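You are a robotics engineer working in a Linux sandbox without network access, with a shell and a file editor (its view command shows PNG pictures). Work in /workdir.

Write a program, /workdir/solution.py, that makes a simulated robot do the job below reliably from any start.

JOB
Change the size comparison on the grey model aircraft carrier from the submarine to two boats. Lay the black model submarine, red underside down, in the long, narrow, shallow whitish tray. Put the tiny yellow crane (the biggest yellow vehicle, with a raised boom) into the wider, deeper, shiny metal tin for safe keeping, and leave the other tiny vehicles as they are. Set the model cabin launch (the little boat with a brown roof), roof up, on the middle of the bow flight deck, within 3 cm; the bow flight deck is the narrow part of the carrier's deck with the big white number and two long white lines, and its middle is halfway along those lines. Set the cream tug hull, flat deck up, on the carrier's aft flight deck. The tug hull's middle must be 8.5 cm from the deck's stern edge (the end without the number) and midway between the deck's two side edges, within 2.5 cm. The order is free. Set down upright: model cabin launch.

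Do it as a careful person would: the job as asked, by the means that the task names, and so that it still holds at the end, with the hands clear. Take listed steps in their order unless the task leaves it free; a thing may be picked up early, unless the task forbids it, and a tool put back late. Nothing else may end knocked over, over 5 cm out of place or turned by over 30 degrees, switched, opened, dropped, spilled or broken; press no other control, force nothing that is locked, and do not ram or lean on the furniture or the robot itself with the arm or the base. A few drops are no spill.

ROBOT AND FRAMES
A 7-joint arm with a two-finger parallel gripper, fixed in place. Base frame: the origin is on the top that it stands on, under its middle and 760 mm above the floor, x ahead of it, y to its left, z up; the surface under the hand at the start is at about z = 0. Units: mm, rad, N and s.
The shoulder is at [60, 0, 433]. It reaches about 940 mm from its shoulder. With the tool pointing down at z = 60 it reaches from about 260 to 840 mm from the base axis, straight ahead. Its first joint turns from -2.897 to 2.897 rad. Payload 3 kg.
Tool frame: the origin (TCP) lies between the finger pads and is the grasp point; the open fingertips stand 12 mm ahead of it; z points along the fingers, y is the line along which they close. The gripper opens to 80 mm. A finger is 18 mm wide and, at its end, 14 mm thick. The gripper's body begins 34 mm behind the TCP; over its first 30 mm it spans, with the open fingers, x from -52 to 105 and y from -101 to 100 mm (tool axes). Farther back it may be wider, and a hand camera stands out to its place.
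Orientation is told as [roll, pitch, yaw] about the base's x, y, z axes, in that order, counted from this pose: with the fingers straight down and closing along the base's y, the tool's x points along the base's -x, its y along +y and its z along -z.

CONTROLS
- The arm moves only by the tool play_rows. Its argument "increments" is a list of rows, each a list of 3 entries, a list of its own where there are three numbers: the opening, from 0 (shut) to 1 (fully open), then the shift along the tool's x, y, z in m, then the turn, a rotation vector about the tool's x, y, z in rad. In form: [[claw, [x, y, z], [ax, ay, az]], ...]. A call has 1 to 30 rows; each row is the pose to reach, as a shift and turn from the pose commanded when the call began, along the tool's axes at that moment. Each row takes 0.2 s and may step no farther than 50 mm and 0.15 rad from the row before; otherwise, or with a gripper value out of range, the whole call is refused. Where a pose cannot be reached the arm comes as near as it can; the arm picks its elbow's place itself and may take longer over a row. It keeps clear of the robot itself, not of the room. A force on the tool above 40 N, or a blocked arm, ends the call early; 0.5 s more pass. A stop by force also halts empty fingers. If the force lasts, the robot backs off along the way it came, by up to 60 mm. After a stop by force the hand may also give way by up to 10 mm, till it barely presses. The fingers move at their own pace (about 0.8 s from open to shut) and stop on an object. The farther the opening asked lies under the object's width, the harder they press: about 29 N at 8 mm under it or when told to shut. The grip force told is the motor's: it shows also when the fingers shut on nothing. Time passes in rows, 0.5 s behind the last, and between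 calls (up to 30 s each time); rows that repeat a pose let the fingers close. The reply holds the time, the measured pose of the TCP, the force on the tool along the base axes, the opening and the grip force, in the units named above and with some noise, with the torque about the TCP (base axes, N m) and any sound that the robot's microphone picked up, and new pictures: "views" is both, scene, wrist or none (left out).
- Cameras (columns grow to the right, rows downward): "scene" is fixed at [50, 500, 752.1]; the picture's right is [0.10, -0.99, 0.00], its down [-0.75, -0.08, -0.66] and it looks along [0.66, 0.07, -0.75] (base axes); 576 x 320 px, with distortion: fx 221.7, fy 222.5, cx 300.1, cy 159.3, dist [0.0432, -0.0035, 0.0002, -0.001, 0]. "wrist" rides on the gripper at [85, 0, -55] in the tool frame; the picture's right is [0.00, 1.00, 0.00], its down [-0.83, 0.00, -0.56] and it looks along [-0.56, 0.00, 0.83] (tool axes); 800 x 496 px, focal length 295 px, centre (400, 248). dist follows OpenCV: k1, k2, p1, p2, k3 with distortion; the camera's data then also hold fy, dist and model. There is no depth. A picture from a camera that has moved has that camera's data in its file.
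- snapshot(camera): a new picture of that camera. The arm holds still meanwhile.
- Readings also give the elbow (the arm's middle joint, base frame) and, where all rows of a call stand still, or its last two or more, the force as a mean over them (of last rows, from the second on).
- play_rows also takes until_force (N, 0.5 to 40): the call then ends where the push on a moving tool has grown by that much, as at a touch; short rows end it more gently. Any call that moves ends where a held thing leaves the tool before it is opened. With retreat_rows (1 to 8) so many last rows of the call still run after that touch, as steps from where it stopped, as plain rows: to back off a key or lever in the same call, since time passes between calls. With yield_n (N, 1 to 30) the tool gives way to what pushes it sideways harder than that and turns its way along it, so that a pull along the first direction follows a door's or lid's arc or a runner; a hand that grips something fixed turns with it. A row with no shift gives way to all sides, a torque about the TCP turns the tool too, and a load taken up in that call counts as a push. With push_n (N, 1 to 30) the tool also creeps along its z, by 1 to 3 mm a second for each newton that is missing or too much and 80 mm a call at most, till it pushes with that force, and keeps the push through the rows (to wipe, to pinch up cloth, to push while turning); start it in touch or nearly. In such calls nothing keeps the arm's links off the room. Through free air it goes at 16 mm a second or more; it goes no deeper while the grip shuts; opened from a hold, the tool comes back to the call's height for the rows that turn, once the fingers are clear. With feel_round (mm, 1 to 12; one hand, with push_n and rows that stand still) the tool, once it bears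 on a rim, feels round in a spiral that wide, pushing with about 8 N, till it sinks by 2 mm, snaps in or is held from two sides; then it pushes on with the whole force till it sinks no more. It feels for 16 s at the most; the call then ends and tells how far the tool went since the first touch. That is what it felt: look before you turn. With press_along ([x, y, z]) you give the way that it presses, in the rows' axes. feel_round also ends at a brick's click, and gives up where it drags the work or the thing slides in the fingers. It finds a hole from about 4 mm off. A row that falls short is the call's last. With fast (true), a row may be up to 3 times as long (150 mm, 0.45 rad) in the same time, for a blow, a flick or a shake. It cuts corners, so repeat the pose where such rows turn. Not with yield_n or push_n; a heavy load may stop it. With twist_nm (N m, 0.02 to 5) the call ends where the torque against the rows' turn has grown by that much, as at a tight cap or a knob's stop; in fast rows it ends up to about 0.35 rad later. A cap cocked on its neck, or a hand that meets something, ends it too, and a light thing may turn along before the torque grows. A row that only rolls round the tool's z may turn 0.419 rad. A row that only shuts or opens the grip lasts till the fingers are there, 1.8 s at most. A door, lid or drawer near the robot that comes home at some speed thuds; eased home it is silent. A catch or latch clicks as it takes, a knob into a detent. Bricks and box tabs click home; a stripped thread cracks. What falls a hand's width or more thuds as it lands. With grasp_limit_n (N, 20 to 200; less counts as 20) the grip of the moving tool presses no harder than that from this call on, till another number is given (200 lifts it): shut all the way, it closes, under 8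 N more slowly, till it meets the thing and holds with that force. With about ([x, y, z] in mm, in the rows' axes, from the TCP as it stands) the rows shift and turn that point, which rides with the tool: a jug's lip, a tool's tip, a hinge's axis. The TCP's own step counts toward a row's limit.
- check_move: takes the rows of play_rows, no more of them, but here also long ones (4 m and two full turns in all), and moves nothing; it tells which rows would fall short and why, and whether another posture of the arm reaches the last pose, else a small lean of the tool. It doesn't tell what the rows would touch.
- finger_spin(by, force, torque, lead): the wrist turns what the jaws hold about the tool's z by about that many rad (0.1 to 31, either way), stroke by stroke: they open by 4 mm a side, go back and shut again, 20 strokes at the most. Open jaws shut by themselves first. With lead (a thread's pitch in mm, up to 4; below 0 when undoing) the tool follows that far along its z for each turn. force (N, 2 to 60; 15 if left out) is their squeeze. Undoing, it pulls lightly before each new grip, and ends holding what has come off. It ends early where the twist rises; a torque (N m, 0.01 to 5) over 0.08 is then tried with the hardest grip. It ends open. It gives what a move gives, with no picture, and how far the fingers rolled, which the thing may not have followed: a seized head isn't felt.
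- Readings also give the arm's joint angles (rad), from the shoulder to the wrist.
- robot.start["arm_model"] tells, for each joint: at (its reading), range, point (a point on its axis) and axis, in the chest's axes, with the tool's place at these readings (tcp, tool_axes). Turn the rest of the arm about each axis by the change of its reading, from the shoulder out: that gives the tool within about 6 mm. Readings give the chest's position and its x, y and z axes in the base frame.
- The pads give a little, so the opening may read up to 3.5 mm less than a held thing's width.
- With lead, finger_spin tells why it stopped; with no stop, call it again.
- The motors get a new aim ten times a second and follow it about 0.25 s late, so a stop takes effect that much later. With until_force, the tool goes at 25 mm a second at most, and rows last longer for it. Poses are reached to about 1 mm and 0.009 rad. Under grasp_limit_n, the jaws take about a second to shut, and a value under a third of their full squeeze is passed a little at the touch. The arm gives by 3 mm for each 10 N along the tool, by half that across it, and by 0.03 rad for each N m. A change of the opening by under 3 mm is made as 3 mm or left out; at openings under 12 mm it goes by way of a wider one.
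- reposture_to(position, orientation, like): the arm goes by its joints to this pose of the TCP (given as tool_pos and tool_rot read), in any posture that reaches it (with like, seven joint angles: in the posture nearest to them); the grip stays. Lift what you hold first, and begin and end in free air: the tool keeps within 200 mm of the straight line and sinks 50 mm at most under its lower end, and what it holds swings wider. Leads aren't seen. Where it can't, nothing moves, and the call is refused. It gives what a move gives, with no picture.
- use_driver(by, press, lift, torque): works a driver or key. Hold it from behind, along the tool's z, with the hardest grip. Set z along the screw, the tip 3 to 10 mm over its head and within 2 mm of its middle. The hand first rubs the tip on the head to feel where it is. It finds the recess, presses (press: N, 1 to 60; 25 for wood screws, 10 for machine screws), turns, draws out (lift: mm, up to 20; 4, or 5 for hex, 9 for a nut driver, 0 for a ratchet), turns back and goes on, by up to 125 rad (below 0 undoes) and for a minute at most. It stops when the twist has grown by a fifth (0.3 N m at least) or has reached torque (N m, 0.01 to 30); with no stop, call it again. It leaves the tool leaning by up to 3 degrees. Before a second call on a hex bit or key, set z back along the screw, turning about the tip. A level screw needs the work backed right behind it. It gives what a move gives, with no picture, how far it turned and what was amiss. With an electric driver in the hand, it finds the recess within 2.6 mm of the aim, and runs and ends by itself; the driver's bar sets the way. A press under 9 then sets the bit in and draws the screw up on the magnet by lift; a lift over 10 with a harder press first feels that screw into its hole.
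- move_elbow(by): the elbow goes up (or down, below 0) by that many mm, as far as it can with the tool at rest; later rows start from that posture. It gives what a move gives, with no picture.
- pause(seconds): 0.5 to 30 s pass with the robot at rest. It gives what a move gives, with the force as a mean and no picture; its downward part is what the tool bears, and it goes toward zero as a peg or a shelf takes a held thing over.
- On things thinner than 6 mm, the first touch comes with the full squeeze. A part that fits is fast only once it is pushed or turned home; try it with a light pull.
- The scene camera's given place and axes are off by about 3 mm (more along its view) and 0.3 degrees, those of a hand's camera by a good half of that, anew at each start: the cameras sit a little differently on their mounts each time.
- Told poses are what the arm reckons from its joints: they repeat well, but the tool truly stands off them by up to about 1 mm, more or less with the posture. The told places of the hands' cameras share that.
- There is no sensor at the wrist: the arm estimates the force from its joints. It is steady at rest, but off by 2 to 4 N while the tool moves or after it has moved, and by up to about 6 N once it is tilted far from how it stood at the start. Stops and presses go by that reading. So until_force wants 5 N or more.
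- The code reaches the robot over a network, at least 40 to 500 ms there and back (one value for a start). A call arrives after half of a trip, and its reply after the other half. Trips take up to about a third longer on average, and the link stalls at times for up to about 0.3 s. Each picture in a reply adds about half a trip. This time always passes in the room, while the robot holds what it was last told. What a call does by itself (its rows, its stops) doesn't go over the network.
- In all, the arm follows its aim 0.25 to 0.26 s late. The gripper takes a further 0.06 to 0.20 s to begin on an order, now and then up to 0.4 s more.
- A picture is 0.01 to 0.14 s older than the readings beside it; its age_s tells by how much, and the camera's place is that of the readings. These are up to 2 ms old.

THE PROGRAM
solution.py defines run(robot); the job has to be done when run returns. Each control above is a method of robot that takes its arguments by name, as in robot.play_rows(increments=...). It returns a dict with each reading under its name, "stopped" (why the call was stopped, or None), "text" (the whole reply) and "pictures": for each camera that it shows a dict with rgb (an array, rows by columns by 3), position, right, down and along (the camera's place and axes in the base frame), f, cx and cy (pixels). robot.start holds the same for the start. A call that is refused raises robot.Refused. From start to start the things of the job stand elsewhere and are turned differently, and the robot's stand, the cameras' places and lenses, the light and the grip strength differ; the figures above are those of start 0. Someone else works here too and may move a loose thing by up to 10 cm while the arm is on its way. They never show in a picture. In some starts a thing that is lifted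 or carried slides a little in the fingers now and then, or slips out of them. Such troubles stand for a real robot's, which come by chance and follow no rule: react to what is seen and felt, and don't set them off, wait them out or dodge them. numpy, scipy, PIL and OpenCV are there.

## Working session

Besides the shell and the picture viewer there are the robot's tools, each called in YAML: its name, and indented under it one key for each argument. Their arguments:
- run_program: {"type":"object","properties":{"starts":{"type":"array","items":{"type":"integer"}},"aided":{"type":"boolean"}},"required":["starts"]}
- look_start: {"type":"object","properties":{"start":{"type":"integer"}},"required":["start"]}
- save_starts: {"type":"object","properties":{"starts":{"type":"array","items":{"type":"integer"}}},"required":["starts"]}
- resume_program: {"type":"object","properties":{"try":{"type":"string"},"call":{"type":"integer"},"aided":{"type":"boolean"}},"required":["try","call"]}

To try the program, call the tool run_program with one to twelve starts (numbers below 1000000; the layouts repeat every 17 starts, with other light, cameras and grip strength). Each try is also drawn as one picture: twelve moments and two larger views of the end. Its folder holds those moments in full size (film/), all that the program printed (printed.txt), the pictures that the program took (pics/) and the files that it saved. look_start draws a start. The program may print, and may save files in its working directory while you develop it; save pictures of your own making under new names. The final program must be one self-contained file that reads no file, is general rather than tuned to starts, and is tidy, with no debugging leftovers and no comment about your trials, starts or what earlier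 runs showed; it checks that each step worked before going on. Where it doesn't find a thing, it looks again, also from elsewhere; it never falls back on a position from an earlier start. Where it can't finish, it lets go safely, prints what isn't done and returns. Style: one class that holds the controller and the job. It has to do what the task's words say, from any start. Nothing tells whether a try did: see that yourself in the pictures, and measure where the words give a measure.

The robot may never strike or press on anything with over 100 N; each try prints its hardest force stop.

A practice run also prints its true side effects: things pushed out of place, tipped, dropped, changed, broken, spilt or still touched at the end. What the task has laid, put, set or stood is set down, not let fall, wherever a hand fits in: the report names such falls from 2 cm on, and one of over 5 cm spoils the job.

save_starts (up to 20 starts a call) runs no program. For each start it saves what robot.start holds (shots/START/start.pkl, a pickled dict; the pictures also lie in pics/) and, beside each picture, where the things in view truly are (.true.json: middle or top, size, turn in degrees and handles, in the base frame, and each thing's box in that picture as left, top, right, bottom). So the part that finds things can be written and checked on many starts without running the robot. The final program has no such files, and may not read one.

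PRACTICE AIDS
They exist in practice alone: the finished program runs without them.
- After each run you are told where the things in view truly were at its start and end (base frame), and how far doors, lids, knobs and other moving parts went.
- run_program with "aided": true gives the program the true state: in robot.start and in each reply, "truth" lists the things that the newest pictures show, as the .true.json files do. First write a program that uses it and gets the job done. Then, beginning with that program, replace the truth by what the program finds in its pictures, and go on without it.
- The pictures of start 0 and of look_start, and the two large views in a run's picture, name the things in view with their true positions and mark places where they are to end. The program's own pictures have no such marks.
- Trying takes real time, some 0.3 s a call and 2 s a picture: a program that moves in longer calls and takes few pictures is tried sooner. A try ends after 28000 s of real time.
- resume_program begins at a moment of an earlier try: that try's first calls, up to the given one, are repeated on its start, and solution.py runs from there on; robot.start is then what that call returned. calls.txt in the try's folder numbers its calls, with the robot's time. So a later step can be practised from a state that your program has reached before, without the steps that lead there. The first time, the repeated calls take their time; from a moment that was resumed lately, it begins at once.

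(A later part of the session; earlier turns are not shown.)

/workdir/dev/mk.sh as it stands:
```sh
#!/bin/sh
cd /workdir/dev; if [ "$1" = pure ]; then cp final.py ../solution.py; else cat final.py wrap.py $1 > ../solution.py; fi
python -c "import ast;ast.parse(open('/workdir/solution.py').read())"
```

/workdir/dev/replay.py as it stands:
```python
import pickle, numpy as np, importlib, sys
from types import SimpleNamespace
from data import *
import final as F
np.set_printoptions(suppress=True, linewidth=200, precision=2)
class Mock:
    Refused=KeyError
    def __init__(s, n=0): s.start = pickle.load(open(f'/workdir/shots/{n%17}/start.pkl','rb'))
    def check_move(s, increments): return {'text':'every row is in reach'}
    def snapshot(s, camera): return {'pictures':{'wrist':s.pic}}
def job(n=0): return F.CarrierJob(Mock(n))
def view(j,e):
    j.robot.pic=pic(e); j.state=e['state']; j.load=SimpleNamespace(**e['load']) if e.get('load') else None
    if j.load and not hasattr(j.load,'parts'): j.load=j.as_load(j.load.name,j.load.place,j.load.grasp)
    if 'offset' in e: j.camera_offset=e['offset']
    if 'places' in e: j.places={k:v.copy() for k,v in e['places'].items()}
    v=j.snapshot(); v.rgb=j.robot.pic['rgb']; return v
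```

```bash
cd /workdir/runs; for d in 037*; do echo "== $d"; grep -E "PUSH|TRUTH now|plan|release|STOP|SOUND|LET_GO|Error|RESULT|TRUTH moved" $d/say.txt | cut -c1-170; done
```

```text
== 037_start109
  37.9    TRUTH now crane [623.0, 388.0, 92.0] -90.0 0
  37.9 PUSH crane [-25. -31.   0.] [641.27 408.7   97.     0.     0.    -0.67]
  57.1    TRUTH moved tiny crash crane [623.0, 388.0, 92.0] -90.0 -> [603.0, 361.0, 92.0] -64.0 0
  62.4    TRUTH now crane [603.0, 361.0, 92.0] -64.0 0
  62.4 PUSH crane [19. 23.  0.] [588.71 342.24  97.     0.     0.    -0.67]
  73.8    TRUTH moved tiny crash crane [603.0, 361.0, 92.0] -64.0 -> [622.0, 383.0, 92.0] -64.0 0
  79.5    TRUTH now crane [622.0, 383.0, 92.0] -64.0 0
  83.5 plan crane tin 55 (array([-1. ,  0. ,  2.5, 23. ,  0. ,  0. ]), 3, 0, array([206.3, 453.1,   4. ,   4.9])) cpu 0.2
 109.0 release [207.8 452.9  20.1   0.    0.    1.7] w 6.6 F [-0.3, -1.6, 2.0]
 114.4    TRUTH now crane [208.0, 452.0, 14.0] 73.0 0
 114.4    TRUTH RESULT True
== 037_start110
  39.6    TRUTH now crane [751.0, -131.0, 92.0] -135.0 0
  39.6 PUSH crane [-30.  -5.   0.] [ 778.79 -125.99   97.      0.      0.     -1.42]
  57.7    TRUTH moved tiny crash crane [751.0, -131.0, 92.0] -135.0 -> [727.0, -136.0, 92.0] -106.0 0
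  62.9    TRUTH now crane [727.0, -136.0, 92.0] -106.0 0
  62.9 PUSH crane [30.  4.  0.] [ 703.87 -138.6    97.      0.      0.     -1.42]
  73.9    TRUTH moved tiny crash crane [727.0, -136.0, 92.0] -106.0 -> [755.0, -132.0, 92.0] -107.0 0
  79.1    TRUTH now crane [755.0, -132.0, 92.0] -107.0 0
  82.2 plan crane tin 55 (array([-1. ,  0. ,  2.5, 23. ,  0. ,  0. ]), 3, 0, array([666.4, 140.9,   4. ,   2.1])) cpu 0.1
 104.0 release [666.8 142.1  18.1   0.   -0.   -1. ] w 6.3 F [0.4, 1.0, 1.2]
 109.5    TRUTH now crane [667.0, 141.0, 14.0] -84.0 0
 109.5    TRUTH RESULT True
== 037_start111
  37.3    TRUTH now crane [623.0, 438.0, 92.0] -90.0 0
  37.3 PUSH crane [ 13. -27.   0.] [611.22 464.52  99.7    0.     0.45   3.59]
  49.0    TRUTH moved tiny crash crane [623.0, 438.0, 92.0] -90.0 -> [636.0, 412.0, 92.0] -89.0 0
  53.7    TRUTH now crane [636.0, 412.0, 92.0] -89.0 0
  53.7 PUSH crane [ 6. 40.  0.] [632.12 384.2  100.6    0.     0.6    2.99]
  68.3    TRUTH moved tiny crash crane [636.0, 412.0, 92.0] -89.0 -> [640.0, 448.0, 92.0] -69.0 0
  72.8    TRUTH now crane [640.0, 448.0, 92.0] -69.0 0
  75.9 plan crane tin 55 (array([-1. ,  0. ,  2.5, 23. ,  0. ,  0. ]), 3, -10, array([376.4, 373.6,   4. ,   5.2])) cpu 0.2
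 106.6 release [376.5 373.2  19.3  -0.   -0.2   2. ] w 6.5 F [0.0, -0.6, 0.2]
 112.5    TRUTH now crane [377.0, 372.0, 14.0] 91.0 0
 112.5    TRUTH RESULT True
== 037_start112
  39.6    TRUTH now crane [623.0, 438.0, 92.0] -90.0 0
  39.6 PUSH crane [ 11. -28.   0.] [615.34 459.65  97.     0.     0.    -1.2 ]
  59.9    TRUTH moved tiny crash crane [623.0, 438.0, 92.0] -90.0 -> [635.0, 411.0, 92.0] -94.0 0
  73.0    TRUTH now crane [635.0, 411.0, 92.0] -94.0 0
  73.0 PUSH crane [ 9. 59.  0.] [630.12 380.72 100.6    0.     0.6    2.99]
  87.7    TRUTH moved tiny crash crane [635.0, 411.0, 92.0] -94.0 -> [637.0, 460.0, 92.0] -45.0 0
  88.9    TRUTH moved tiny crash crane [637.0, 460.0, 92.0] -45.0 -> [637.0, 464.0, 92.0] -36.0 0
  96.7    TRUTH now crane [637.0, 464.0, 92.0] -36.0 0
 100.9 plan crane tin 55 (array([ -1. ,   1.6,   2.5,  35. , -40. ,  13.5]), 3, 0, array([253. , 410.6,   4. ,   1.7])) cpu 0.2
 128.2 release [250.6 409.7  19.    0.    0.    0.2] w 15.0 F [-0.6, 1.4, -1.2]
 133.9    TRUTH now crane [252.0, 412.0, 14.0] -104.0 0
 133.9    TRUTH RESULT True
== 037_start113
  37.6    TRUTH now crane [623.0, 388.0, 92.0] -90.0 0
  37.6 PUSH crane [-28. -41.   0.] [638.85 410.15  97.     0.     0.    -0.6 ]
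  57.2    TRUTH moved tiny crash crane [623.0, 388.0, 92.0] -90.0 -> [599.0, 351.0, 92.0] -59.0 0
  64.3    TRUTH now crane [599.0, 351.0, 92.0] -59.0 0
  64.3 PUSH crane [ -3. -40.   0.] [601.43 377.58  97.     0.     0.    -0.07]
  76.5    TRUTH moved tiny crash crane [599.0, 351.0, 92.0] -59.0 -> [598.0, 316.0, 92.0] -29.0 0
  81.6    TRUTH now crane [598.0, 316.0, 92.0] -29.0 0
  84.5 plan crane tin 55 (array([-1. , -0.3,  2.5, 27.7, 10. ,  0. ]), 3, 0, array([388. , 459.8,   4. ,   2.9])) cpu 0.1
 104.3    STOP stopped in row 12: the force on the tool changed by as much as was ask [390.2, 462.4, 27.9] [1.0, 2.3, 1.7] 1.9 None
 105.7    STOP stopped in row 4: the force on the tool changed by as much as was aske [390.7, 462.2, 27.7] [0.2, 1.2, 1.0] 1.9 None
 105.7 release [390.7 462.2  27.7   0.    0.   -0.5] w 1.9 F [0.2, 1.2, 1.0]
 111.5    TRUTH now crane [392.0, 462.0, 14.0] -53.0 0
 111.5    TRUTH RESULT True
== 037_start114
  38.5    TRUTH now crane [623.0, 388.0, 92.0] -90.0 0
  38.5 PUSH crane [37. 15.  0.] [602.5  379.03  98.5    0.    -0.25  -1.2 ]
  58.5    TRUTH moved tiny crash crane [623.0, 388.0, 92.0] -90.0 -> [661.0, 403.0, 92.0] -94.0 0
  65.2    TRUTH now crane [661.0, 403.0, 92.0] -94.0 0
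  65.2 PUSH crane [29. -7.  0.] [631.56 409.99  97.     0.     0.     1.34]
  79.1    TRUTH moved tiny crash crane [661.0, 403.0, 92.0] -94.0 -> [683.0, 396.0, 92.0] -128.0 0
  85.4    TRUTH now crane [683.0, 396.0, 92.0] -128.0 0
  88.6 plan crane tin 55 None cpu 0.2
  88.6 plan crane bench 110 (array([-1. ,  0.5,  2.5, 31.6, 17.7,  0. ]), 0, 35, array([416.7, 321.2,   0. ,   1.6])) cpu 0.9
 101.5    TRUTH moved tiny crash crane [683.0, 396.0, 92.0] -128.0 -> [687.0, 413.0, 92.0] -162.0 0
 103.0 LET_GO RuntimeError('the fingers did not get hold of it') None
 106.5    TRUTH now crane [687.0, 413.0, 92.0] -162.0 0
 109.9 plan crane tin 55 (array([ -1. ,   1.6,   2.5,  35. , -40. ,  13.5]), 3, 10, array([386.2, 527.1,   4. ,   3. ])) cpu 0.1
 133.9 release [386.8 526.   19.1  -0.    0.2   1.4] w 15.1 F [0.8, 2.0, -1.0]
 139.2    TRUTH now crane [389.0, 527.0, 14.0] 143.0 0
 140.9    TRUTH RESULT True
```

```bash
cd /workdir/runs; sed -n '/85.4/,$p' 037_start114/say.txt | cut -c1-190; sed -n '/81.6/,$p' 037_start113/say.txt | cut -c1-190; tail -22 037_start113/calls.txt | cut -c1-200
```

```text
  85.4 search#8 crane 1 0.96 [682.55 394.67  82.     1.35] err [-1.4  0.2  0. ] -1° tilt 0 rival ['0.32', '-0.04'] cpu 0.7
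  85.4    vehicles [[34.0, -2.0], [40.0, 15.0], [67.0, 11.0]] crane [ -9. -46.   0.]
  85.4    TRUTH now crane [683.0, 396.0, 92.0] -128.0 0
  88.6 search#9 tin 1 0.72 [385.89 525.6    0.     3.01] err [-0.8 -2.5  0. ] -179° tilt 0 rival ['0.53', '0.39'] cpu 0.3
  88.6 plan crane tin 55 None cpu 0.2
  88.6 plan crane bench 110 (array([-1. ,  0.5,  2.5, 31.6, 17.7,  0. ]), 0, 35, array([416.7, 321.2,   0. ,   1.6])) cpu 0.9
  93.0 track#10 crane True 0.94 d 0.7 err [-2.   0.6  0. ] -1° tilt 0
  96.2 track#11 crane True 0.89 d 1.0 err [-1.   0.8  0. ] -1° tilt 0
  99.1 track#12 crane True 0.90 d 0.5 err [-1.5  0.7  0. ] -1° tilt 0
 101.5    TRUTH moved tiny crash crane [683.0, 396.0, 92.0] -128.0 -> [687.0, 413.0, 92.0] -162.0 0
 103.0 LET_GO RuntimeError('the fingers did not get hold of it') None
 106.5 search#13 crane 1 0.97 [685.48 411.17  82.     3.97] err [-2.4 -0.2  0. ] -177° tilt 0 rival ['0.25', '0.07'] cpu 0.6
 106.5    vehicles [[33.0, -2.0], [40.0, 15.0], [68.0, 11.0]] crane [  7. -49.   0.]
 106.5    TRUTH now crane [687.0, 413.0, 92.0] -162.0 0
 109.9 search#14 tin 1 0.71 [386.21 527.07   0.     3.01] err [-0.7 -1.   0. ] -179° tilt 0 rival ['0.51', '0.40'] cpu 0.4
 109.9 plan crane tin 55 (array([ -1. ,   1.6,   2.5,  35. , -40. ,  13.5]), 3, 10, array([386.2, 527.1,   4. ,   3. ])) cpu 0.1
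 113.4 track#15 crane True 0.73 d 0.7 err [-1.7 -0.2  0. ] -151° tilt 0
 116.5 track#16 crane True 0.62 d 1.1 err [-2.4 -0.2  0. ] -147° tilt 0
 119.5 track#17 crane True 0.46 d 1.1 err [-1.3  0.8  0. ] -139° tilt 0
 127.3 track#18 tin True 0.70 d 0.6 err [-0.3 -1.5  0. ] -179° tilt 0
 133.9 release [386.8 526.   19.1  -0.    0.2   1.4] w 15.1 F [0.8, 2.0, -1.0]
 139.2 search#19 crane 1 0.95 [388.2  525.45   4.    -0.15] err [-0.5 -1.7  0. ] 1° tilt 0 rival [] cpu 0.1
 139.2    TRUTH now crane [389.0, 527.0, 14.0] 143.0 0
 139.2 track#19 tin False 0.52 d 0.5 err [-0.7 -1.8  0. ] -178° tilt 0
 140.9 search#20 tin 1 0.72 [386.19 526.82   0.     3.01] err [-0.6 -1.3  0. ] -179° tilt 0 rival ['0.51', '0.38'] cpu 0.3
 140.9    TRUTH RESULT True
  81.6 search#9 crane 1 0.83 [598.7  315.35  82.     3.07] err [-0.7  0.6  0. ] -2° tilt 0 rival ['0.45', '0.24'] cpu 0.7
  81.6    vehicles [[33.0, -3.0], [39.0, 14.0], [67.0, 9.0]] crane [-89.  37.   0.]
  81.6    TRUTH now crane [598.0, 316.0, 92.0] -29.0 0
  84.5 search#10 tin 1 0.74 [388.03 459.77   0.     2.93] err [-0.7 -1.4  0. ] 179° tilt 0 rival ['0.40', '0.34'] cpu 0.3
  84.5 plan crane tin 55 (array([-1. , -0.3,  2.5, 27.7, 10. ,  0. ]), 3, 0, array([388. , 459.8,   4. ,   2.9])) cpu 0.1
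  87.4 track#11 crane True 0.79 d 1.0 err [0.3 0.7 0. ] -2° tilt 0
  90.3 track#12 crane True 0.79 d 0.0 err [0.3 0.7 0. ] -6° tilt 0
  93.0 track#13 crane True 0.80 d 0.5 err [0.8 0.7 0. ] -6° tilt 0
  98.7 track#14 tin True 0.56 d 0.9 err [-0.3 -0.6  0. ] -179° tilt 0
 104.3    STOP stopped in row 12: the force on the tool changed by as much as was ask [390.2, 462.4, 27.9] [1.0, 2.3, 1.7] 1.9 None
 105.7    STOP stopped in row 4: the force on the tool changed by as much as was aske [390.7, 462.2, 27.7] [0.2, 1.2, 1.0] 1.9 None
 105.7 release [390.7 462.2  27.7   0.    0.   -0.5] w 1.9 F [0.2, 1.2, 1.0]
 111.5 search#15 crane 1 0.96 [392.   461.23   4.     2.62] err [-0.3  0.7  0. ] -3° tilt 0 rival [] cpu 0.1
 111.5    TRUTH now crane [392.0, 462.0, 14.0] -53.0 0
 111.5 track#15 tin True 0.51 d 1.2 err [ 0.5 -0.2  0. ] 178° tilt 0
 111.5    TRUTH RESULT True
29 81.7 s snapshot
30 84.5 s play_rows
31 84.5 s snapshot
32 85.0 s check_move
33 87.4 s play_rows
34 87.5 s snapshot
35 90.3 s play_rows
36 90.4 s snapshot
37 93.0 s play_rows
38 93.1 s snapshot
39 94.6 s play_rows
40 96.1 s play_rows
41 98.7 s play_rows
42 98.8 s snapshot
43 99.8 s play_rows
44 101.3 s play_rows
45 104.3 s play_rows
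46 105.7 s play_rows
47 106.8 s play_rows
48 108.8 s play_rows
49 111.5 s play_rows
50 111.6 s snapshot
```

```bash
cd /workdir/dev; head -20 r24.py; OMP_NUM_THREADS=1 timeout 560 python r24.py 4 2>&1 | tail -8 | cut -c1-1200; python -m pyflakes final.py 2>&1 | head; sed -n 168,190p final.py
```

```text
from replay import *
from multiprocessing import Pool
import time
runs={}
for r in RUNS:
    if r[:3] in('010','011','014','016','017'): runs[int(r[9:])%17]=r
def one(n):
    L=runlog(runs[n]); j=job(n); rng=np.random.default_rng(n); out=[]
    j.overview=[view(j,e) for e in L[:4]]; e=L[5]; view(j,e); T=L[4]['truth']
    base={k:true_place(T,k) for k in('carrier','tray','tin','tug','launch','crane')}; base['stand']=np.zeros(4)
    for k in('tray','tin','tug','launch'): base[k][2]=0
    base['crane'][2]=82
    for name in sys.argv[1].split(','):
      for k in range(int(sys.argv[2])):
        j.places={a:b.copy() for a,b in base.items()}; j.pushed=set(); j.staged=None; j.blocked_grips=set()
        if name in('tug','launch'):
            j.places['submarine']=np.r_[base['tray'][:2],4,base['tray'][3]]; j.places['crane']=np.r_[base['tin'][:2],4,0]
        if name=='tug': j.places['launch']=np.r_[F.placed(base['carrier'],[173,-16,0]),base['carrier'][3]]
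        rel=j.relief(2,[name])
        while True:
    with Pool(2) as p: R=sum(p.map(one,sorted(runs),1),[])
                             ~~~~~^^^^^^^^^^^^^^^^^^^^
    return self._map_async(func, iterable, mapstar, chunksize).get()
           ~~~~~~~~~~~~~~~~~~~~~~~~~~~~~~~~~~~~~~~~~~~~~~~~~~~~~~~^^
    raise self._value
IndexError: list index out of range
python3.13: No module named pyflakes

# Ways to take a thing: where along it, turned by how much, the fingertips' height, the opening before, how unwelcome,
# and the opening asked to hold it.
Grip = namedtuple('Grip', 'along turn tip opening cost shut', defaults=[0.0])
GRIPS = {
    'submarine': [Grip(along, 0, tip, opening, cost + extra)
                  for tip, opening, extra in ((4.5, 34, 0), (4.5, 26, 14), (7.5, 34, 36))
                  for along, cost in ((6, 0), (-16, 6), (18, 6), (-26, 16), (-36, 30))],
    'crane': [Grip(-1, turn, tip, 19 * abs(np.sin(turn)) + 7 * abs(np.cos(turn)) + slack,
                   4 * abs(turn) + 18 * abs(np.sin(2 * turn)) + extra)
              for turn in np.radians([0, -15, 15, -30, 30])
              for tip, slack, extra in ((2.5, 16, 0), (2.5, 7, 14), (8, 7, 40))] + [
        Grip(-1, np.pi / 2, 2.5, opening, cost, 13.5)  # end to end, a full squeeze would wedge it under the boom
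        for opening, cost in ((35, 120), (26, 134))],
    'launch': [Grip(0, 0, 2.5, 36, 0), Grip(0, 0, 2.5, 29, 8), Grip(-10, 0, 2.5, 29, 16), Grip(10, 0, 2.5, 29, 16),
               Grip(0, np.pi / 2, 15.5, 34, 60)],
    'tug': [Grip(along, 0, 2.5, opening, cost + extra) for opening, extra in ((54, 0), (45, 10))
            for along, cost in ((0, 0), (-14, 6), (12, 6), (-26, 30), (24, 30))],
}
WIDTHS = {'submarine': (13, 21), 'crane': (2, 23), 'launch': (14, 26), 'tug': (30, 39)}
ASKEW, ON_ITS_SIDE = np.radians([12, 58])  # the submarine's roll: to put right in the tray; to put right before
FINGER_ROOM = 24.0  # what a finger needs beside a thing
PITCHES = np.radians([0, 10, -10, 18, -18, 25, -25, 30, 35, 40, 45, 50])
```

```bash
cd /workdir/dev; sed -i 's/# end to end, a full squeeze would wedge it under the boom/# the last resort: end to end, with a light squeeze/' final.py; OMP_NUM_THREADS=1 timeout 570 python r24.py submarine,tug,launch 3 2>&1 | tail -12 | cut -c1-900
```

```text
submarine [('tray', 38), ('submarine100 tray', 2), ('submarine40 tray', 2), ('submarine20 tray', 2), ('submarine70 tray', 1), ('tin23 STUCK', 1), ('submarine90 tray', 1), ('submarine99 tray', 1), ('tray24 tray', 1), ('submarine80 tray', 1), ('STUCK', 1)]
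tug [('carrier', 44), ('STUCK', 7)]
launch [('carrier', 51)]
('tug', 2, array([289., 183.]), array([452.6, 743. ,   0. ,   1.9]), ['STUCK'])
('tug', 3, array([206., 136.]), array([499.8, 660.1,   0. ,   1.6]), ['STUCK'])
('tug', 3, array([302., 158.]), array([478.1, 755.6,   0. ,   1.5]), ['STUCK'])
('tug', 8, array([378., 242.]), array([867.3, 309.4,   0. ,   0.7]), ['STUCK'])
('submarine', 9, array([-90., 157.]), array([478.8, 363.5,   0. ,   2. ]), ['tin23', 'STUCK'])
('tug', 9, array([328., 224.]), array([411.6, 781.7,   0. ,   1.7]), ['STUCK'])
('submarine', 16, array([-189.,  124.]), array([512.4, 264.9,   0. ,   4.9]), ['STUCK'])
('tug', 16, array([321., 198.]), array([438.5, 774.9,   0. ,   1.4]), ['STUCK'])
('tug', 16, array([350., 193.]), array([442.5, 803.9,   0. ,   1.7]), ['STUCK'])
```

```bash
cd /workdir/dev; sed -n 19,60p r24.py; grep -n "final" replay.py; grep "TRUTH moved tug" ../runs/*/say.txt | awk '$0 ~ /10.0\] .* -> .* 10.0\]/' | cut -c1-170
```

```text
        rel=j.relief(2,[name])
        while True:
            a=rng.uniform(0,7)
            if name in('tug','launch'): p=base[name]+np.r_[rng.uniform(50,100)*np.array([np.cos(a),np.sin(a)]),0,rng.uniform(-.3,.3)]
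            else:
                u=rng.uniform(); st=F.placed(base['carrier'],[-189,20,0] if name=='submarine' else [-17,12,0]); g=base[F.TARGETS[name]]
                p=np.r_[st[:2]*u+g[:2]*(1-u)+rng.normal(0,40,2),0,a]
            if not j.heights(rel,F.placed(p,F.skin([F.SOLIDS[name][0][:4]+(0,0)],4))).any(): break
        j.places[name]=p; log=[]; t0=time.time(); p0=p.copy()
        for it in range(4):
            got=None
            for target,dear in [(F.TARGETS[name],250),('bench',250)]:
                got=j.plan(name,target,dear)
                if got: log.append(target); break
            if got: break
            opts=[(c+j.push_poses(*pu)[0],pu) for c,pu in j.ways_apart(name)]
            c,pu=min(opts,key=lambda o:o[0],default=(np.inf,None))
            if c==np.inf: log.append('STUCK'); break
            j.places[pu[0]][:3]+=pu[2]; log.append('%s%d'%(pu[0],np.linalg.norm(pu[2])))
            if pu[0]!=name: j.pushed.add(pu[0])
        out.append((name,n,F.within(base['carrier'],p0)[:2].round(),p0.round(1),log))
    return out
if __name__=='__main__':
    cv2.setNumThreads(1)
    with Pool(2) as p: R=sum(p.map(one,sorted(runs),1),[])
    from collections import Counter
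    for name in sys.argv[1].split(','): print(name,Counter(' '.join(r[4]) for r in R if r[0]==name).most_common())
    for r in R:
        if r[4][-1] not in('bench','carrier','tray','tin'): print(r)
4:import final as F
../runs/011_start45/say.txt: 166.8    TRUTH moved tug hull [427.0, 704.0, 10.0] -85.0 -> [362.0, 697.0, 10.0] -70.0 0
../runs/011_start46/say.txt: 696.9    TRUTH moved tug hull [262.0, 395.0, 10.0] -116.0 -> [258.0, 397.0, 10.0] -115.0 0
../runs/025_start94/say.txt:  80.6    TRUTH moved tug hull [384.0, 697.0, 10.0] -85.0 -> [345.0, 694.0, 10.0] -86.0 0
../runs/025_start95/say.txt:  75.2    TRUTH moved tug hull [331.0, 642.0, 10.0] -85.0 -> [329.0, 662.0, 10.0] -85.0 0
../runs/025_start96/say.txt:  76.2    TRUTH moved tug hull [427.0, 704.0, 10.0] -85.0 -> [425.0, 724.0, 10.0] -85.0 0
```

```bash
cd /workdir/dev; cp final.py final_v6.py; cp final_v5.py final.py; OMP_NUM_THREADS=1 timeout 500 python r24.py submarine,tug 3 2>&1 | head -2 | cut -c1-600; cp final_v6.py final.py; ./mk.sh pure; cmp final_v6.py ../solution.py && echo pure; awk 'length>120' ../solution.py
```

```text
submarine [('tray', 38), ('submarine100 tray', 3), ('STUCK', 3), ('submarine20 tray', 2), ('submarine40 tray', 1), ('tin23 STUCK', 1), ('submarine70 tray', 1), ('submarine99 tray', 1), ('tray24 tray', 1)]
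tug [('carrier', 44), ('STUCK', 7)]
pure
```

run_program:
  starts: [217,218,219,220,221,222,223,224,225]

```text
start 217: the program ran to its end; ended at 268 s after 126 calls; force stops 0; side effects: none; picture: runs/038_start217/film.png
truly, at the start (base frame, mm): model submarine middle [555.0, -321.0, 99.0], turned -132.0 degrees; weighing tray top [328.0, -99.0, 1.0], turned 49.0 degrees; tiny crash crane middle [680.0, -201.0, 92.0], turned -135.0 degrees; offcut tin middle [486.0, 95.0, 14.0], turned -31.0 degrees; model cabin launch middle [482.0, -81.0, 16.0], turned -135.0 degrees; bow flight deck top [836.0, -86.0, 82.0], turned -135.0 degrees; tug hull middle [730.0, 158.0, 10.0], turned -130.0 degrees; aft flight deck top [568.0, -334.0, 82.0], turned -135.0 degrees; stubby thick light offcut middle [426.0, -267.0, 5.0], turned -135.0 degrees; thin dark sprue rod middle [432.0, -270.0, 4.0], turned -132.0 degrees; light runner with three pins middle [441.0, -292.0, 5.0], turned -135.0 degrees; long light runner with a short branch middle [451.0, -267.0, 5.0], turned -135.0 degrees; long light runner with a long branch middle [448.0, -255.0, 5.0], turned -135.0 degrees; thin dark sprue rod middle [443.0, -252.0, 4.0], turned -135.0 degrees; plain light sprue rod middle [438.0, -310.0, 4.0], turned -135.0 degrees; thick dark runner with an end pin middle [473.0, -278.0, 5.0], turned -135.0 degrees
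truly, at the end (base frame, mm): model submarine middle [336.0, -108.0, 21.0], turned -131.0 degrees; weighing tray top [327.0, -100.0, 1.0], turned 49.0 degrees; tiny crash crane middle [486.0, 96.0, 14.0], turned -55.0 degrees; offcut tin middle [486.0, 95.0, 14.0], turned -31.0 degrees; model cabin launch middle [835.0, -89.0, 98.0], turned -136.0 degrees; bow flight deck top [836.0, -86.0, 82.0], turned -135.0 degrees; tug hull middle [568.0, -333.0, 92.0], turned -135.0 degrees; aft flight deck top [568.0, -334.0, 82.0], turned -135.0 degrees; short dark pinned offcut middle [503.0, -256.0, 4.0], turned -135.0 degrees; thick dark runner with an end pin middle [473.0, -278.0, 5.0], turned -135.0 degrees; dark T-shaped runner middle [478.0, -258.0, 5.0], turned -135.0 degrees; very thin light sprue rod middle [465.0, -262.0, 4.0], turned -135.0 degrees; long light runner with a short branch middle [451.0, -267.0, 5.0], turned -135.0 degrees; light runner with three pins middle [441.0, -292.0, 5.0], turned -135.0 degrees; plain light sprue rod middle [438.0, -310.0, 4.0], turned -135.0 degrees; short light pinned offcut middle [460.0, -248.0, 4.0], turned -135.0 degrees
truly, parts that move: kitchen scale tare button slides from 0 (shut) to 2 (open) mm: -0 at the start, -0 to -0 on the way, -0 at the end; booklet cover turns from 0 (shut) to 180 (open) degrees: -0 at the start, -0 to -0 on the way, -0 at the end
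submarine: it does not show where it was
Done: submarine in the tray, crane in the tin, launch on the bow deck, tug hull on the aft deck.

start 218: the program ran to its end; ended at 232 s after 108 calls; force stops 0; side effects: none; picture: runs/038_start218/film.png
truly, at the start (base frame, mm): model submarine middle [619.0, 215.0, 99.0], turned -87.0 degrees; weighing tray top [301.0, 212.0, 1.0], turned 61.0 degrees; tiny crash crane middle [623.0, 388.0, 92.0], turned -90.0 degrees; offcut tin middle [248.0, 403.0, 14.0], turned 11.0 degrees; model cabin launch middle [441.0, 495.0, 16.0], turned -90.0 degrees; bow flight deck top [652.0, 580.0, 82.0], turned -90.0 degrees; tug hull middle [447.0, 625.0, 10.0], turned -85.0 degrees; aft flight deck top [638.0, 215.0, 82.0], turned -90.0 degrees; tiny tow tractor middle [623.0, 444.0, 87.0], turned -90.0 degrees; tiny tow tractor middle [639.0, 438.0, 87.0], turned -90.0 degrees; tiny wide-winged bomber middle [548.0, 420.0, 28.0], turned -90.0 degrees; tiny folded-wing radar plane middle [505.0, 403.0, 12.0], turned -90.0 degrees; sprue stub middle [508.0, 365.0, 2.0], turned -90.0 degrees; sprue corner middle [497.0, 262.0, 2.0], turned -90.0 degrees; ship nameplate middle [566.0, 407.0, 26.0], turned -90.0 degrees; tiny fire truck middle [626.0, 472.0, 89.0], turned -90.0 degrees
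truly, at the end (base frame, mm): model submarine middle [301.0, 211.0, 21.0], turned -119.0 degrees; weighing tray top [301.0, 212.0, 1.0], turned 61.0 degrees; offcut tin middle [248.0, 403.0, 14.0], turned 11.0 degrees; model cabin launch middle [656.0, 583.0, 98.0], turned 50.0 degrees; bow flight deck top [652.0, 580.0, 82.0], turned -90.0 degrees; tug hull middle [638.0, 216.0, 92.0], turned -90.0 degrees; aft flight deck top [638.0, 215.0, 82.0], turned -90.0 degrees; short dark pinned offcut middle [537.0, 225.0, 4.0], turned -90.0 degrees; thick dark runner with an end pin middle [531.0, 188.0, 5.0], turned -90.0 degrees; dark T-shaped runner middle [521.0, 205.0, 5.0], turned -90.0 degrees; very thin light sprue rod middle [514.0, 193.0, 4.0], turned -90.0 degrees; long light runner with a short branch middle [508.0, 180.0, 5.0], turned -90.0 degrees; light runner with three pins middle [518.0, 155.0, 5.0], turned -90.0 degrees; plain light sprue rod middle [529.0, 140.0, 4.0], turned -90.0 degrees; short light pinned offcut middle [500.0, 200.0, 4.0], turned -90.0 degrees; long light runner with a long branch middle [497.0, 186.0, 5.0], turned -90.0 degrees
truly, parts that move: dial turns from 0 (shut) to 355 (open) degrees: 0 at the start, 0 to 0 on the way, 0 at the end; booklet cover turns from 0 (shut) to 180 (open) degrees: -0 at the start, -0 to -0 on the way, -0 at the end; kitchen scale tare button slides from 0 (shut) to 2 (open) mm: -0 at the start, -0 to -0 on the way, -0 at the end
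Done: submarine in the tray, crane in the tin, launch on the bow deck, tug hull on the aft deck.

start 219: the program ran to its end; ended at 223 s after 109 calls; force stops 0; side effects: none; picture: runs/038_start219/film.png
truly, at the start (base frame, mm): model submarine middle [619.0, 215.0, 99.0], turned -87.0 degrees; weighing tray top [272.0, 226.0, 1.0], turned 94.0 degrees; tiny crash crane middle [623.0, 388.0, 92.0], turned -90.0 degrees; offcut tin middle [306.0, 446.0, 14.0], turned 174.0 degrees; model cabin launch middle [215.0, 326.0, 16.0], turned -90.0 degrees; bow flight deck top [652.0, 580.0, 82.0], turned -90.0 degrees; tug hull middle [377.0, 697.0, 10.0], turned -85.0 degrees; aft flight deck top [638.0, 215.0, 82.0], turned -90.0 degrees; dial middle [520.0, -210.0, 48.0], turned to 0.0 degrees (shut 0.0, open 355.0); kitchen timer middle [520.0, -210.0, 17.0], turned -90.0 degrees; booklet cover middle [464.0, 130.0, 3.0], turned to -0.0 degrees (shut 0.0, open 180.0); instruction booklet middle [464.0, 130.0, 1.0], turned -91.0 degrees; plain light sprue rod middle [529.0, 141.0, 4.0], turned -90.0 degrees; light runner with three pins middle [518.0, 155.0, 5.0], turned -90.0 degrees; stubby thick light offcut middle [490.0, 162.0, 5.0], turned -90.0 degrees; thin dark sprue rod middle [497.0, 164.0, 4.0], turned -87.0 degrees
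truly, at the end (base frame, mm): model submarine middle [271.0, 222.0, 21.0], turned -86.0 degrees; weighing tray top [271.0, 226.0, 1.0], turned 94.0 degrees; tiny crash crane middle [307.0, 446.0, 14.0], turned -31.0 degrees; offcut tin middle [306.0, 446.0, 14.0], turned 174.0 degrees; model cabin launch middle [653.0, 581.0, 98.0], turned 50.0 degrees; bow flight deck top [652.0, 580.0, 82.0], turned -90.0 degrees; tug hull middle [636.0, 216.0, 92.0], turned -90.0 degrees; aft flight deck top [638.0, 215.0, 82.0], turned -90.0 degrees; short dark pinned offcut middle [537.0, 225.0, 4.0], turned -90.0 degrees; thick dark runner with an end pin middle [531.0, 188.0, 5.0], turned -90.0 degrees; dark T-shaped runner middle [521.0, 205.0, 5.0], turned -90.0 degrees; very thin light sprue rod middle [514.0, 194.0, 4.0], turned -90.0 degrees; long light runner with a short branch middle [508.0, 180.0, 5.0], turned -90.0 degrees; light runner with three pins middle [518.0, 155.0, 5.0], turned -90.0 degrees; plain light sprue rod middle [529.0, 141.0, 4.0], turned -90.0 degrees; short light pinned offcut middle [500.0, 200.0, 4.0], turned -90.0 degrees
truly, parts that move: dial turns from 0 (shut) to 355 (open) degrees: 0 at the start, 0 to 0 on the way, 0 at the end; booklet cover turns from 0 (shut) to 180 (open) degrees: -0 at the start, -0 to -0 on the way, -0 at the end; turntable platter turns from 0 (shut) to 360 (open) degrees: -0 at the start, -0 to -0 on the way, -0 at the end; kitchen scale tare button slides from 0 (shut) to 2 (open) mm: -0 at the start, -0 to -0 on the way, -0 at the end
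Done: submarine in the tray, crane in the tin, launch on the bow deck, tug hull on the aft deck.

start 220: the program ran to its end; ended at 283 s after 131 calls; force stops 0; side effects: none; picture: runs/038_start220/film.png
truly, at the start (base frame, mm): model submarine middle [619.0, 265.0, 99.0], turned -87.0 degrees; weighing tray top [306.0, 257.0, 1.0], turned -81.0 degrees; tiny crash crane middle [623.0, 438.0, 92.0], turned -90.0 degrees; offcut tin middle [364.0, 475.0, 14.0], turned -169.0 degrees; model cabin launch middle [373.0, 262.0, 16.0], turned -90.0 degrees; bow flight deck top [652.0, 630.0, 82.0], turned -90.0 degrees; tug hull middle [373.0, 752.0, 10.0], turned -85.0 degrees; aft flight deck top [638.0, 265.0, 82.0], turned -90.0 degrees; sprue corner middle [497.0, 312.0, 2.0], turned -90.0 degrees; short light pinned offcut middle [500.0, 250.0, 4.0], turned -90.0 degrees; dark T-shaped runner middle [521.0, 255.0, 5.0], turned -90.0 degrees; long light runner with a long branch middle [497.0, 236.0, 5.0], turned -90.0 degrees; thin dark sprue rod middle [492.0, 235.0, 4.0], turned -90.0 degrees; long light runner with a short branch middle [508.0, 230.0, 5.0], turned -90.0 degrees; sprue stub middle [501.0, 374.0, 2.0], turned -90.0 degrees; thick dark runner with an end pin middle [531.0, 238.0, 5.0], turned -90.0 degrees
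truly, at the end (base frame, mm): model submarine middle [306.0, 257.0, 21.0], turned -81.0 degrees; weighing tray top [305.0, 257.0, 1.0], turned -81.0 degrees; tiny crash crane middle [364.0, 475.0, 14.0], turned -14.0 degrees; offcut tin middle [364.0, 475.0, 14.0], turned -169.0 degrees; model cabin launch middle [655.0, 630.0, 98.0], turned 50.0 degrees; tug hull middle [638.0, 265.0, 92.0], turned -90.0 degrees; aft flight deck top [638.0, 265.0, 82.0], turned -90.0 degrees; thick dark runner with an end pin middle [530.0, 238.0, 5.0], turned -90.0 degrees; short dark pinned offcut middle [536.0, 275.0, 4.0], turned -90.0 degrees; dark T-shaped runner middle [520.0, 255.0, 5.0], turned -90.0 degrees; very thin light sprue rod middle [514.0, 244.0, 4.0], turned -90.0 degrees; plain light sprue rod middle [529.0, 191.0, 4.0], turned -90.0 degrees; light runner with three pins middle [518.0, 205.0, 5.0], turned -90.0 degrees; long light runner with a short branch middle [508.0, 230.0, 5.0], turned -90.0 degrees; short light pinned offcut middle [500.0, 250.0, 4.0], turned -90.0 degrees; long light runner with a long branch middle [497.0, 236.0, 5.0], turned -90.0 degrees
truly, parts that move: dial turns from 0 (shut) to 355 (open) degrees: 0 at the start, 0 to 0 on the way, 0 at the end; booklet cover turns from 0 (shut) to 180 (open) degrees: -0 at the start, -0 to -0 on the way, -0 at the end; turntable platter turns from 0 (shut) to 360 (open) degrees: -0 at the start, -0 to -0 on the way, -0 at the end; kitchen scale tare button slides from 0 (shut) to 2 (open) mm: -0 at the start, -0 to -0 on the way, -0 at the end
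Done: submarine in the tray, crane in the tin, launch on the bow deck, tug hull on the aft deck.

start 221: the program ran to its end; ended at 263 s after 135 calls; force stops 0; side effects: none; picture: runs/038_start221/film.png
truly, at the start (base frame, mm): model submarine middle [619.0, 215.0, 99.0], turned -87.0 degrees; weighing tray top [324.0, 156.0, 1.0], turned -86.0 degrees; tiny crash crane middle [623.0, 388.0, 92.0], turned -90.0 degrees; offcut tin middle [394.0, 483.0, 14.0], turned -64.0 degrees; model cabin launch middle [249.0, 443.0, 16.0], turned -90.0 degrees; bow flight deck top [652.0, 580.0, 82.0], turned -90.0 degrees; tug hull middle [362.0, 682.0, 10.0], turned -85.0 degrees; aft flight deck top [638.0, 215.0, 82.0], turned -90.0 degrees; plain light sprue rod middle [529.0, 140.0, 4.0], turned -90.0 degrees; light runner with three pins middle [518.0, 155.0, 5.0], turned -90.0 degrees; booklet cover middle [464.0, 130.0, 3.0], turned to -0.0 degrees (shut 0.0, open 180.0); stubby thick light offcut middle [490.0, 162.0, 5.0], turned -90.0 degrees; thin dark sprue rod middle [497.0, 164.0, 4.0], turned -87.0 degrees; instruction booklet middle [464.0, 130.0, 1.0], turned -91.0 degrees; long light runner with a short branch middle [508.0, 180.0, 5.0], turned -90.0 degrees; long light runner with a long branch middle [497.0, 186.0, 5.0], turned -90.0 degrees
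truly, at the end (base frame, mm): model submarine middle [325.0, 156.0, 21.0], turned -86.0 degrees; weighing tray top [325.0, 156.0, 1.0], turned -86.0 degrees; tiny crash crane middle [393.0, 483.0, 14.0], turned -88.0 degrees; offcut tin middle [394.0, 483.0, 14.0], turned -64.0 degrees; model cabin launch middle [655.0, 581.0, 98.0], turned 51.0 degrees; bow flight deck top [652.0, 580.0, 82.0], turned -90.0 degrees; tug hull middle [639.0, 215.0, 92.0], turned -89.0 degrees; aft flight deck top [638.0, 215.0, 82.0], turned -90.0 degrees; short dark pinned offcut middle [537.0, 225.0, 4.0], turned -90.0 degrees; thick dark runner with an end pin middle [531.0, 188.0, 5.0], turned -90.0 degrees; dark T-shaped runner middle [521.0, 205.0, 5.0], turned -90.0 degrees; very thin light sprue rod middle [514.0, 193.0, 4.0], turned -90.0 degrees; light runner with three pins middle [518.0, 155.0, 5.0], turned -90.0 degrees; long light runner with a short branch middle [508.0, 180.0, 5.0], turned -90.0 degrees; plain light sprue rod middle [529.0, 140.0, 4.0], turned -90.0 degrees; short light pinned offcut middle [500.0, 200.0, 4.0], turned -90.0 degrees
truly, parts that move: booklet cover turns from 0 (shut) to 180 (open) degrees: -0 at the start, -0 to -0 on the way, -0 at the end; dial turns from 0 (shut) to 355 (open) degrees: 0 at the start, 0 to 0 on the way, 0 at the end; turntable platter turns from 0 (shut) to 360 (open) degrees: -0 at the start, -0 to -0 on the way, -0 at the end; kitchen scale tare button slides from 0 (shut) to 2 (open) mm: -0 at the start, -0 to -0 on the way, -0 at the end
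crane: it does not show where it was
Done: submarine in the tray, crane in the tin, launch on the bow deck, tug hull on the aft deck.

start 222: the program ran to its end; ended at 256 s after 131 calls; force stops 0; side effects: none; picture: runs/038_start222/film.png
truly, at the start (base frame, mm): model submarine middle [619.0, 165.0, 99.0], turned -87.0 degrees; weighing tray top [320.0, 162.0, 1.0], turned 87.0 degrees; tiny crash crane middle [623.0, 338.0, 92.0], turned -90.0 degrees; offcut tin middle [389.0, 455.0, 14.0], turned -88.0 degrees; model cabin launch middle [238.0, 159.0, 16.0], turned -90.0 degrees; bow flight deck top [652.0, 530.0, 82.0], turned -90.0 degrees; tug hull middle [355.0, 587.0, 10.0], turned -85.0 degrees; aft flight deck top [638.0, 165.0, 82.0], turned -90.0 degrees; dial middle [520.0, -260.0, 48.0], turned to 0.0 degrees (shut 0.0, open 355.0); booklet cover middle [464.0, 80.0, 3.0], turned to -0.0 degrees (shut 0.0, open 180.0); instruction booklet middle [464.0, 80.0, 1.0], turned -91.0 degrees; plain light sprue rod middle [529.0, 90.0, 4.0], turned -90.0 degrees; light runner with three pins middle [518.0, 105.0, 5.0], turned -90.0 degrees; stubby thick light offcut middle [490.0, 112.0, 5.0], turned -90.0 degrees; thin dark sprue rod middle [497.0, 114.0, 4.0], turned -87.0 degrees; kitchen timer middle [520.0, -260.0, 17.0], turned -90.0 degrees
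truly, at the end (base frame, mm): model submarine middle [319.0, 161.0, 21.0], turned -93.0 degrees; weighing tray top [319.0, 162.0, 1.0], turned 87.0 degrees; tiny crash crane middle [389.0, 456.0, 14.0], turned -68.0 degrees; offcut tin middle [389.0, 455.0, 14.0], turned -88.0 degrees; model cabin launch middle [654.0, 532.0, 98.0], turned 90.0 degrees; bow flight deck top [652.0, 530.0, 82.0], turned -90.0 degrees; tug hull middle [636.0, 164.0, 92.0], turned -91.0 degrees; aft flight deck top [638.0, 165.0, 82.0], turned -90.0 degrees; short dark pinned offcut middle [537.0, 175.0, 4.0], turned -90.0 degrees; thick dark runner with an end pin middle [531.0, 138.0, 5.0], turned -90.0 degrees; dark T-shaped runner middle [521.0, 155.0, 5.0], turned -90.0 degrees; very thin light sprue rod middle [514.0, 143.0, 4.0], turned -90.0 degrees; long light runner with a short branch middle [508.0, 130.0, 5.0], turned -90.0 degrees; light runner with three pins middle [518.0, 105.0, 5.0], turned -90.0 degrees; plain light sprue rod middle [529.0, 90.0, 4.0], turned -90.0 degrees; short light pinned offcut middle [500.0, 150.0, 4.0], turned -90.0 degrees
truly, parts that move: dial turns from 0 (shut) to 355 (open) degrees: 0 at the start, 0 to 0 on the way, 0 at the end; booklet cover turns from 0 (shut) to 180 (open) degrees: -0 at the start, -0 to -0 on the way, -0 at the end; kitchen scale tare button slides from 0 (shut) to 2 (open) mm: -0 at the start, -0 to -0 on the way, -0 at the end
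Done: submarine in the tray, crane in the tin, launch on the bow deck, tug hull on the aft deck.

start 223: the program ran to its end; ended at 235 s after 118 calls; force stops 0; side effects: none; picture: runs/038_start223/film.png
truly, at the start (base frame, mm): model submarine middle [619.0, 265.0, 99.0], turned -87.0 degrees; weighing tray top [290.0, 229.0, 1.0], turned 105.0 degrees; tiny crash crane middle [623.0, 438.0, 92.0], turned -90.0 degrees; offcut tin middle [350.0, 530.0, 14.0], turned 0.0 degrees; model cabin launch middle [418.0, 354.0, 16.0], turned -90.0 degrees; bow flight deck top [652.0, 630.0, 82.0], turned -90.0 degrees; tug hull middle [372.0, 746.0, 10.0], turned -85.0 degrees; aft flight deck top [638.0, 265.0, 82.0], turned -90.0 degrees; booklet cover middle [464.0, 180.0, 3.0], turned to -0.0 degrees (shut 0.0, open 180.0); stubby thick light offcut middle [490.0, 212.0, 5.0], turned -90.0 degrees; thin dark sprue rod middle [497.0, 214.0, 4.0], turned -87.0 degrees; light runner with three pins middle [518.0, 205.0, 5.0], turned -90.0 degrees; plain light sprue rod middle [529.0, 190.0, 4.0], turned -90.0 degrees; long light runner with a short branch middle [508.0, 230.0, 5.0], turned -90.0 degrees; thin dark sprue rod middle [492.0, 235.0, 4.0], turned -90.0 degrees; long light runner with a long branch middle [497.0, 236.0, 5.0], turned -90.0 degrees
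truly, at the end (base frame, mm): model submarine middle [290.0, 229.0, 21.0], turned -75.0 degrees; weighing tray top [290.0, 229.0, 1.0], turned 105.0 degrees; tiny crash crane middle [349.0, 528.0, 14.0], turned -25.0 degrees; offcut tin middle [350.0, 530.0, 14.0], turned 0.0 degrees; tug hull middle [638.0, 263.0, 92.0], turned -88.0 degrees; aft flight deck top [638.0, 265.0, 82.0], turned -90.0 degrees; thick dark runner with an end pin middle [531.0, 238.0, 5.0], turned -90.0 degrees; short dark pinned offcut middle [537.0, 275.0, 4.0], turned -90.0 degrees; dark T-shaped runner middle [521.0, 255.0, 5.0], turned -90.0 degrees; very thin light sprue rod middle [514.0, 243.0, 4.0], turned -90.0 degrees; plain light sprue rod middle [529.0, 190.0, 4.0], turned -90.0 degrees; light runner with three pins middle [518.0, 205.0, 5.0], turned -90.0 degrees; long light runner with a short branch middle [508.0, 230.0, 5.0], turned -90.0 degrees; short light pinned offcut middle [500.0, 250.0, 4.0], turned -90.0 degrees; long light runner with a long branch middle [497.0, 236.0, 5.0], turned -90.0 degrees; short thin dark sprue rod middle [498.0, 277.0, 4.0], turned -90.0 degrees
truly, parts that move: booklet cover turns from 0 (shut) to 180 (open) degrees: -0 at the start, -0 to -0 on the way, -0 at the end; dial turns from 0 (shut) to 355 (open) degrees: 0 at the start, 0 to 0 on the way, 0 at the end; kitchen scale tare button slides from 0 (shut) to 2 (open) mm: -0 at the start, -0 to -0 on the way, -0 at the end
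Done: submarine in the tray, crane in the tin, launch on the bow deck, tug hull on the aft deck.

start 224: the program ran to its end; ended at 290 s after 125 calls; force stops 0; side effects: none; picture: runs/038_start224/film.png
truly, at the start (base frame, mm): model submarine middle [619.0, 265.0, 99.0], turned -87.0 degrees; weighing tray top [347.0, 310.0, 1.0], turned 95.0 degrees; offcut tin middle [303.0, 516.0, 14.0], turned -87.0 degrees; model cabin launch middle [206.0, 429.0, 16.0], turned -90.0 degrees; bow flight deck top [652.0, 630.0, 82.0], turned -90.0 degrees; tug hull middle [434.0, 683.0, 10.0], turned -85.0 degrees; aft flight deck top [638.0, 265.0, 82.0], turned -90.0 degrees; dial middle [520.0, -160.0, 48.0], turned to 0.0 degrees (shut 0.0, open 355.0); kitchen timer middle [520.0, -160.0, 17.0], turned -90.0 degrees; booklet cover middle [464.0, 180.0, 3.0], turned to -0.0 degrees (shut 0.0, open 180.0); instruction booklet middle [464.0, 180.0, 1.0], turned -91.0 degrees; plain light sprue rod middle [529.0, 191.0, 4.0], turned -90.0 degrees; light runner with three pins middle [518.0, 205.0, 5.0], turned -90.0 degrees; stubby thick light offcut middle [490.0, 212.0, 5.0], turned -90.0 degrees; thin dark sprue rod middle [497.0, 214.0, 4.0], turned -87.0 degrees; long light runner with a short branch middle [508.0, 230.0, 5.0], turned -90.0 degrees
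truly, at the end (base frame, mm): model submarine middle [358.0, 310.0, 21.0], turned -86.0 degrees; weighing tray top [348.0, 310.0, 1.0], turned 95.0 degrees; tiny crash crane middle [303.0, 517.0, 14.0], turned -112.0 degrees; offcut tin middle [303.0, 516.0, 14.0], turned -87.0 degrees; model cabin launch middle [655.0, 630.0, 98.0], turned 49.0 degrees; bow flight deck top [652.0, 630.0, 82.0], turned -90.0 degrees; tug hull middle [638.0, 268.0, 92.0], turned -89.0 degrees; aft flight deck top [638.0, 265.0, 82.0], turned -90.0 degrees; short dark pinned offcut middle [537.0, 275.0, 4.0], turned -90.0 degrees; thick dark runner with an end pin middle [531.0, 238.0, 5.0], turned -90.0 degrees; dark T-shaped runner middle [521.0, 255.0, 5.0], turned -90.0 degrees; very thin light sprue rod middle [514.0, 244.0, 4.0], turned -90.0 degrees; light runner with three pins middle [518.0, 205.0, 5.0], turned -90.0 degrees; plain light sprue rod middle [529.0, 191.0, 4.0], turned -90.0 degrees; long light runner with a short branch middle [508.0, 230.0, 5.0], turned -90.0 degrees; short light pinned offcut middle [500.0, 250.0, 4.0], turned -90.0 degrees
truly, parts that move: dial turns from 0 (shut) to 355 (open) degrees: 0 at the start, 0 to 0 on the way, 0 at the end; booklet cover turns from 0 (shut) to 180 (open) degrees: -0 at the start, -0 to -0 on the way, -0 at the end
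submarine: it does not show where it was
Done: submarine in the tray, crane in the tin, launch on the bow deck, tug hull on the aft deck.

start 225: the program ran to its end; ended at 249 s after 119 calls; force stops 0; side effects: none; picture: runs/038_start225/film.png
truly, at the start (base frame, mm): model submarine middle [619.0, 215.0, 99.0], turned -87.0 degrees; weighing tray top [301.0, 200.0, 1.0], turned -125.0 degrees; tiny crash crane middle [623.0, 388.0, 92.0], turned -90.0 degrees; offcut tin middle [223.0, 393.0, 14.0], turned 97.0 degrees; model cabin launch middle [389.0, 447.0, 16.0], turned -90.0 degrees; bow flight deck top [652.0, 580.0, 82.0], turned -90.0 degrees; tug hull middle [369.0, 591.0, 10.0], turned -85.0 degrees; aft flight deck top [638.0, 215.0, 82.0], turned -90.0 degrees; booklet cover middle [464.0, 130.0, 3.0], turned to -0.0 degrees (shut 0.0, open 180.0); stubby thick light offcut middle [490.0, 162.0, 5.0], turned -90.0 degrees; instruction booklet middle [464.0, 130.0, 1.0], turned -91.0 degrees; thin dark sprue rod middle [497.0, 164.0, 4.0], turned -87.0 degrees; light runner with three pins middle [518.0, 155.0, 5.0], turned -90.0 degrees; plain light sprue rod middle [529.0, 141.0, 4.0], turned -90.0 degrees; long light runner with a short branch middle [508.0, 180.0, 5.0], turned -90.0 degrees; long light runner with a long branch middle [497.0, 186.0, 5.0], turned -90.0 degrees
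truly, at the end (base frame, mm): model submarine middle [300.0, 200.0, 21.0], turned -124.0 degrees; weighing tray top [301.0, 200.0, 1.0], turned -124.0 degrees; offcut tin middle [223.0, 393.0, 14.0], turned 97.0 degrees; model cabin launch middle [655.0, 583.0, 98.0], turned 49.0 degrees; bow flight deck top [652.0, 580.0, 82.0], turned -90.0 degrees; tug hull middle [639.0, 215.0, 92.0], turned -90.0 degrees; aft flight deck top [638.0, 215.0, 82.0], turned -90.0 degrees; short dark pinned offcut middle [537.0, 225.0, 4.0], turned -90.0 degrees; thick dark runner with an end pin middle [531.0, 188.0, 5.0], turned -90.0 degrees; dark T-shaped runner middle [521.0, 205.0, 5.0], turned -90.0 degrees; very thin light sprue rod middle [514.0, 194.0, 4.0], turned -90.0 degrees; long light runner with a short branch middle [508.0, 180.0, 5.0], turned -90.0 degrees; light runner with three pins middle [518.0, 155.0, 5.0], turned -90.0 degrees; plain light sprue rod middle [529.0, 141.0, 4.0], turned -90.0 degrees; short light pinned offcut middle [500.0, 200.0, 4.0], turned -90.0 degrees; long light runner with a long branch middle [497.0, 186.0, 5.0], turned -90.0 degrees
truly, parts that move: booklet cover turns from 0 (shut) to 180 (open) degrees: -0 at the start, -0 to -0 on the way, -0 at the end; dial turns from 0 (shut) to 355 (open) degrees: 0 at the start, 0 to 0 on the way, 0 at the end; kitchen scale tare button slides from 0 (shut) to 2 (open) mm: -0 at the start, -0 to -0 on the way, -0 at the end
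Done: submarine in the tray, crane in the tin, launch on the bow deck, tug hull on the aft deck.
```

```bash
cd /workdir/dev; cat ends.py; cat seq.py; python ends.py /tmp/e1.png '038_start21[7-9]' '038_start22[01]'; python ends.py /tmp/e2.png '038_start22[2-5]'; ls ../runs/038_start217/pics | wc -l
```

```text
import sys,glob,os
from PIL import Image, ImageDraw
dirs=[d for a in sys.argv[2:] for d in sorted(glob.glob(f'/workdir/runs/{a}'))]
W,H=320,200
out=Image.new('RGB',(4*W,H*len(dirs)))
for r,d in enumerate(dirs):
    ps=sorted(glob.glob(d+'/pics/*_wrist.png'))[-4:]
    for c,p in enumerate(ps):
        im=Image.open(p).convert('RGB').crop((400-160,248-100,400+160,248+100))
        ImageDraw.Draw(im).text((3,3),os.path.basename(d)[-3:]+' '+os.path.basename(p)[:3],fill=(0,255,0))
        out.paste(im,(c*W,r*H))
out.save(sys.argv[1])
import sys,glob,os
from PIL import Image, ImageDraw
d=glob.glob(f'/workdir/runs/{sys.argv[2]}')[0]; lo,hi=int(sys.argv[3]),int(sys.argv[4])
ps=[p for p in sorted(glob.glob(d+'/pics/*_wrist.png')) if lo<=int(os.path.basename(p)[:3])<=hi]
W,H=400,248; n=4
out=Image.new('RGB',(n*W,H*((len(ps)+n-1)//n)))
for i,p in enumerate(ps):
    im=Image.open(p).convert('RGB').resize((W,H),Image.LANCZOS)
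    ImageDraw.Draw(im).text((3,3),os.path.basename(p)[:3],fill=(0,255,0))
    out.paste(im,(i%n*W,i//n*H))
out.save(sys.argv[1])
88
```

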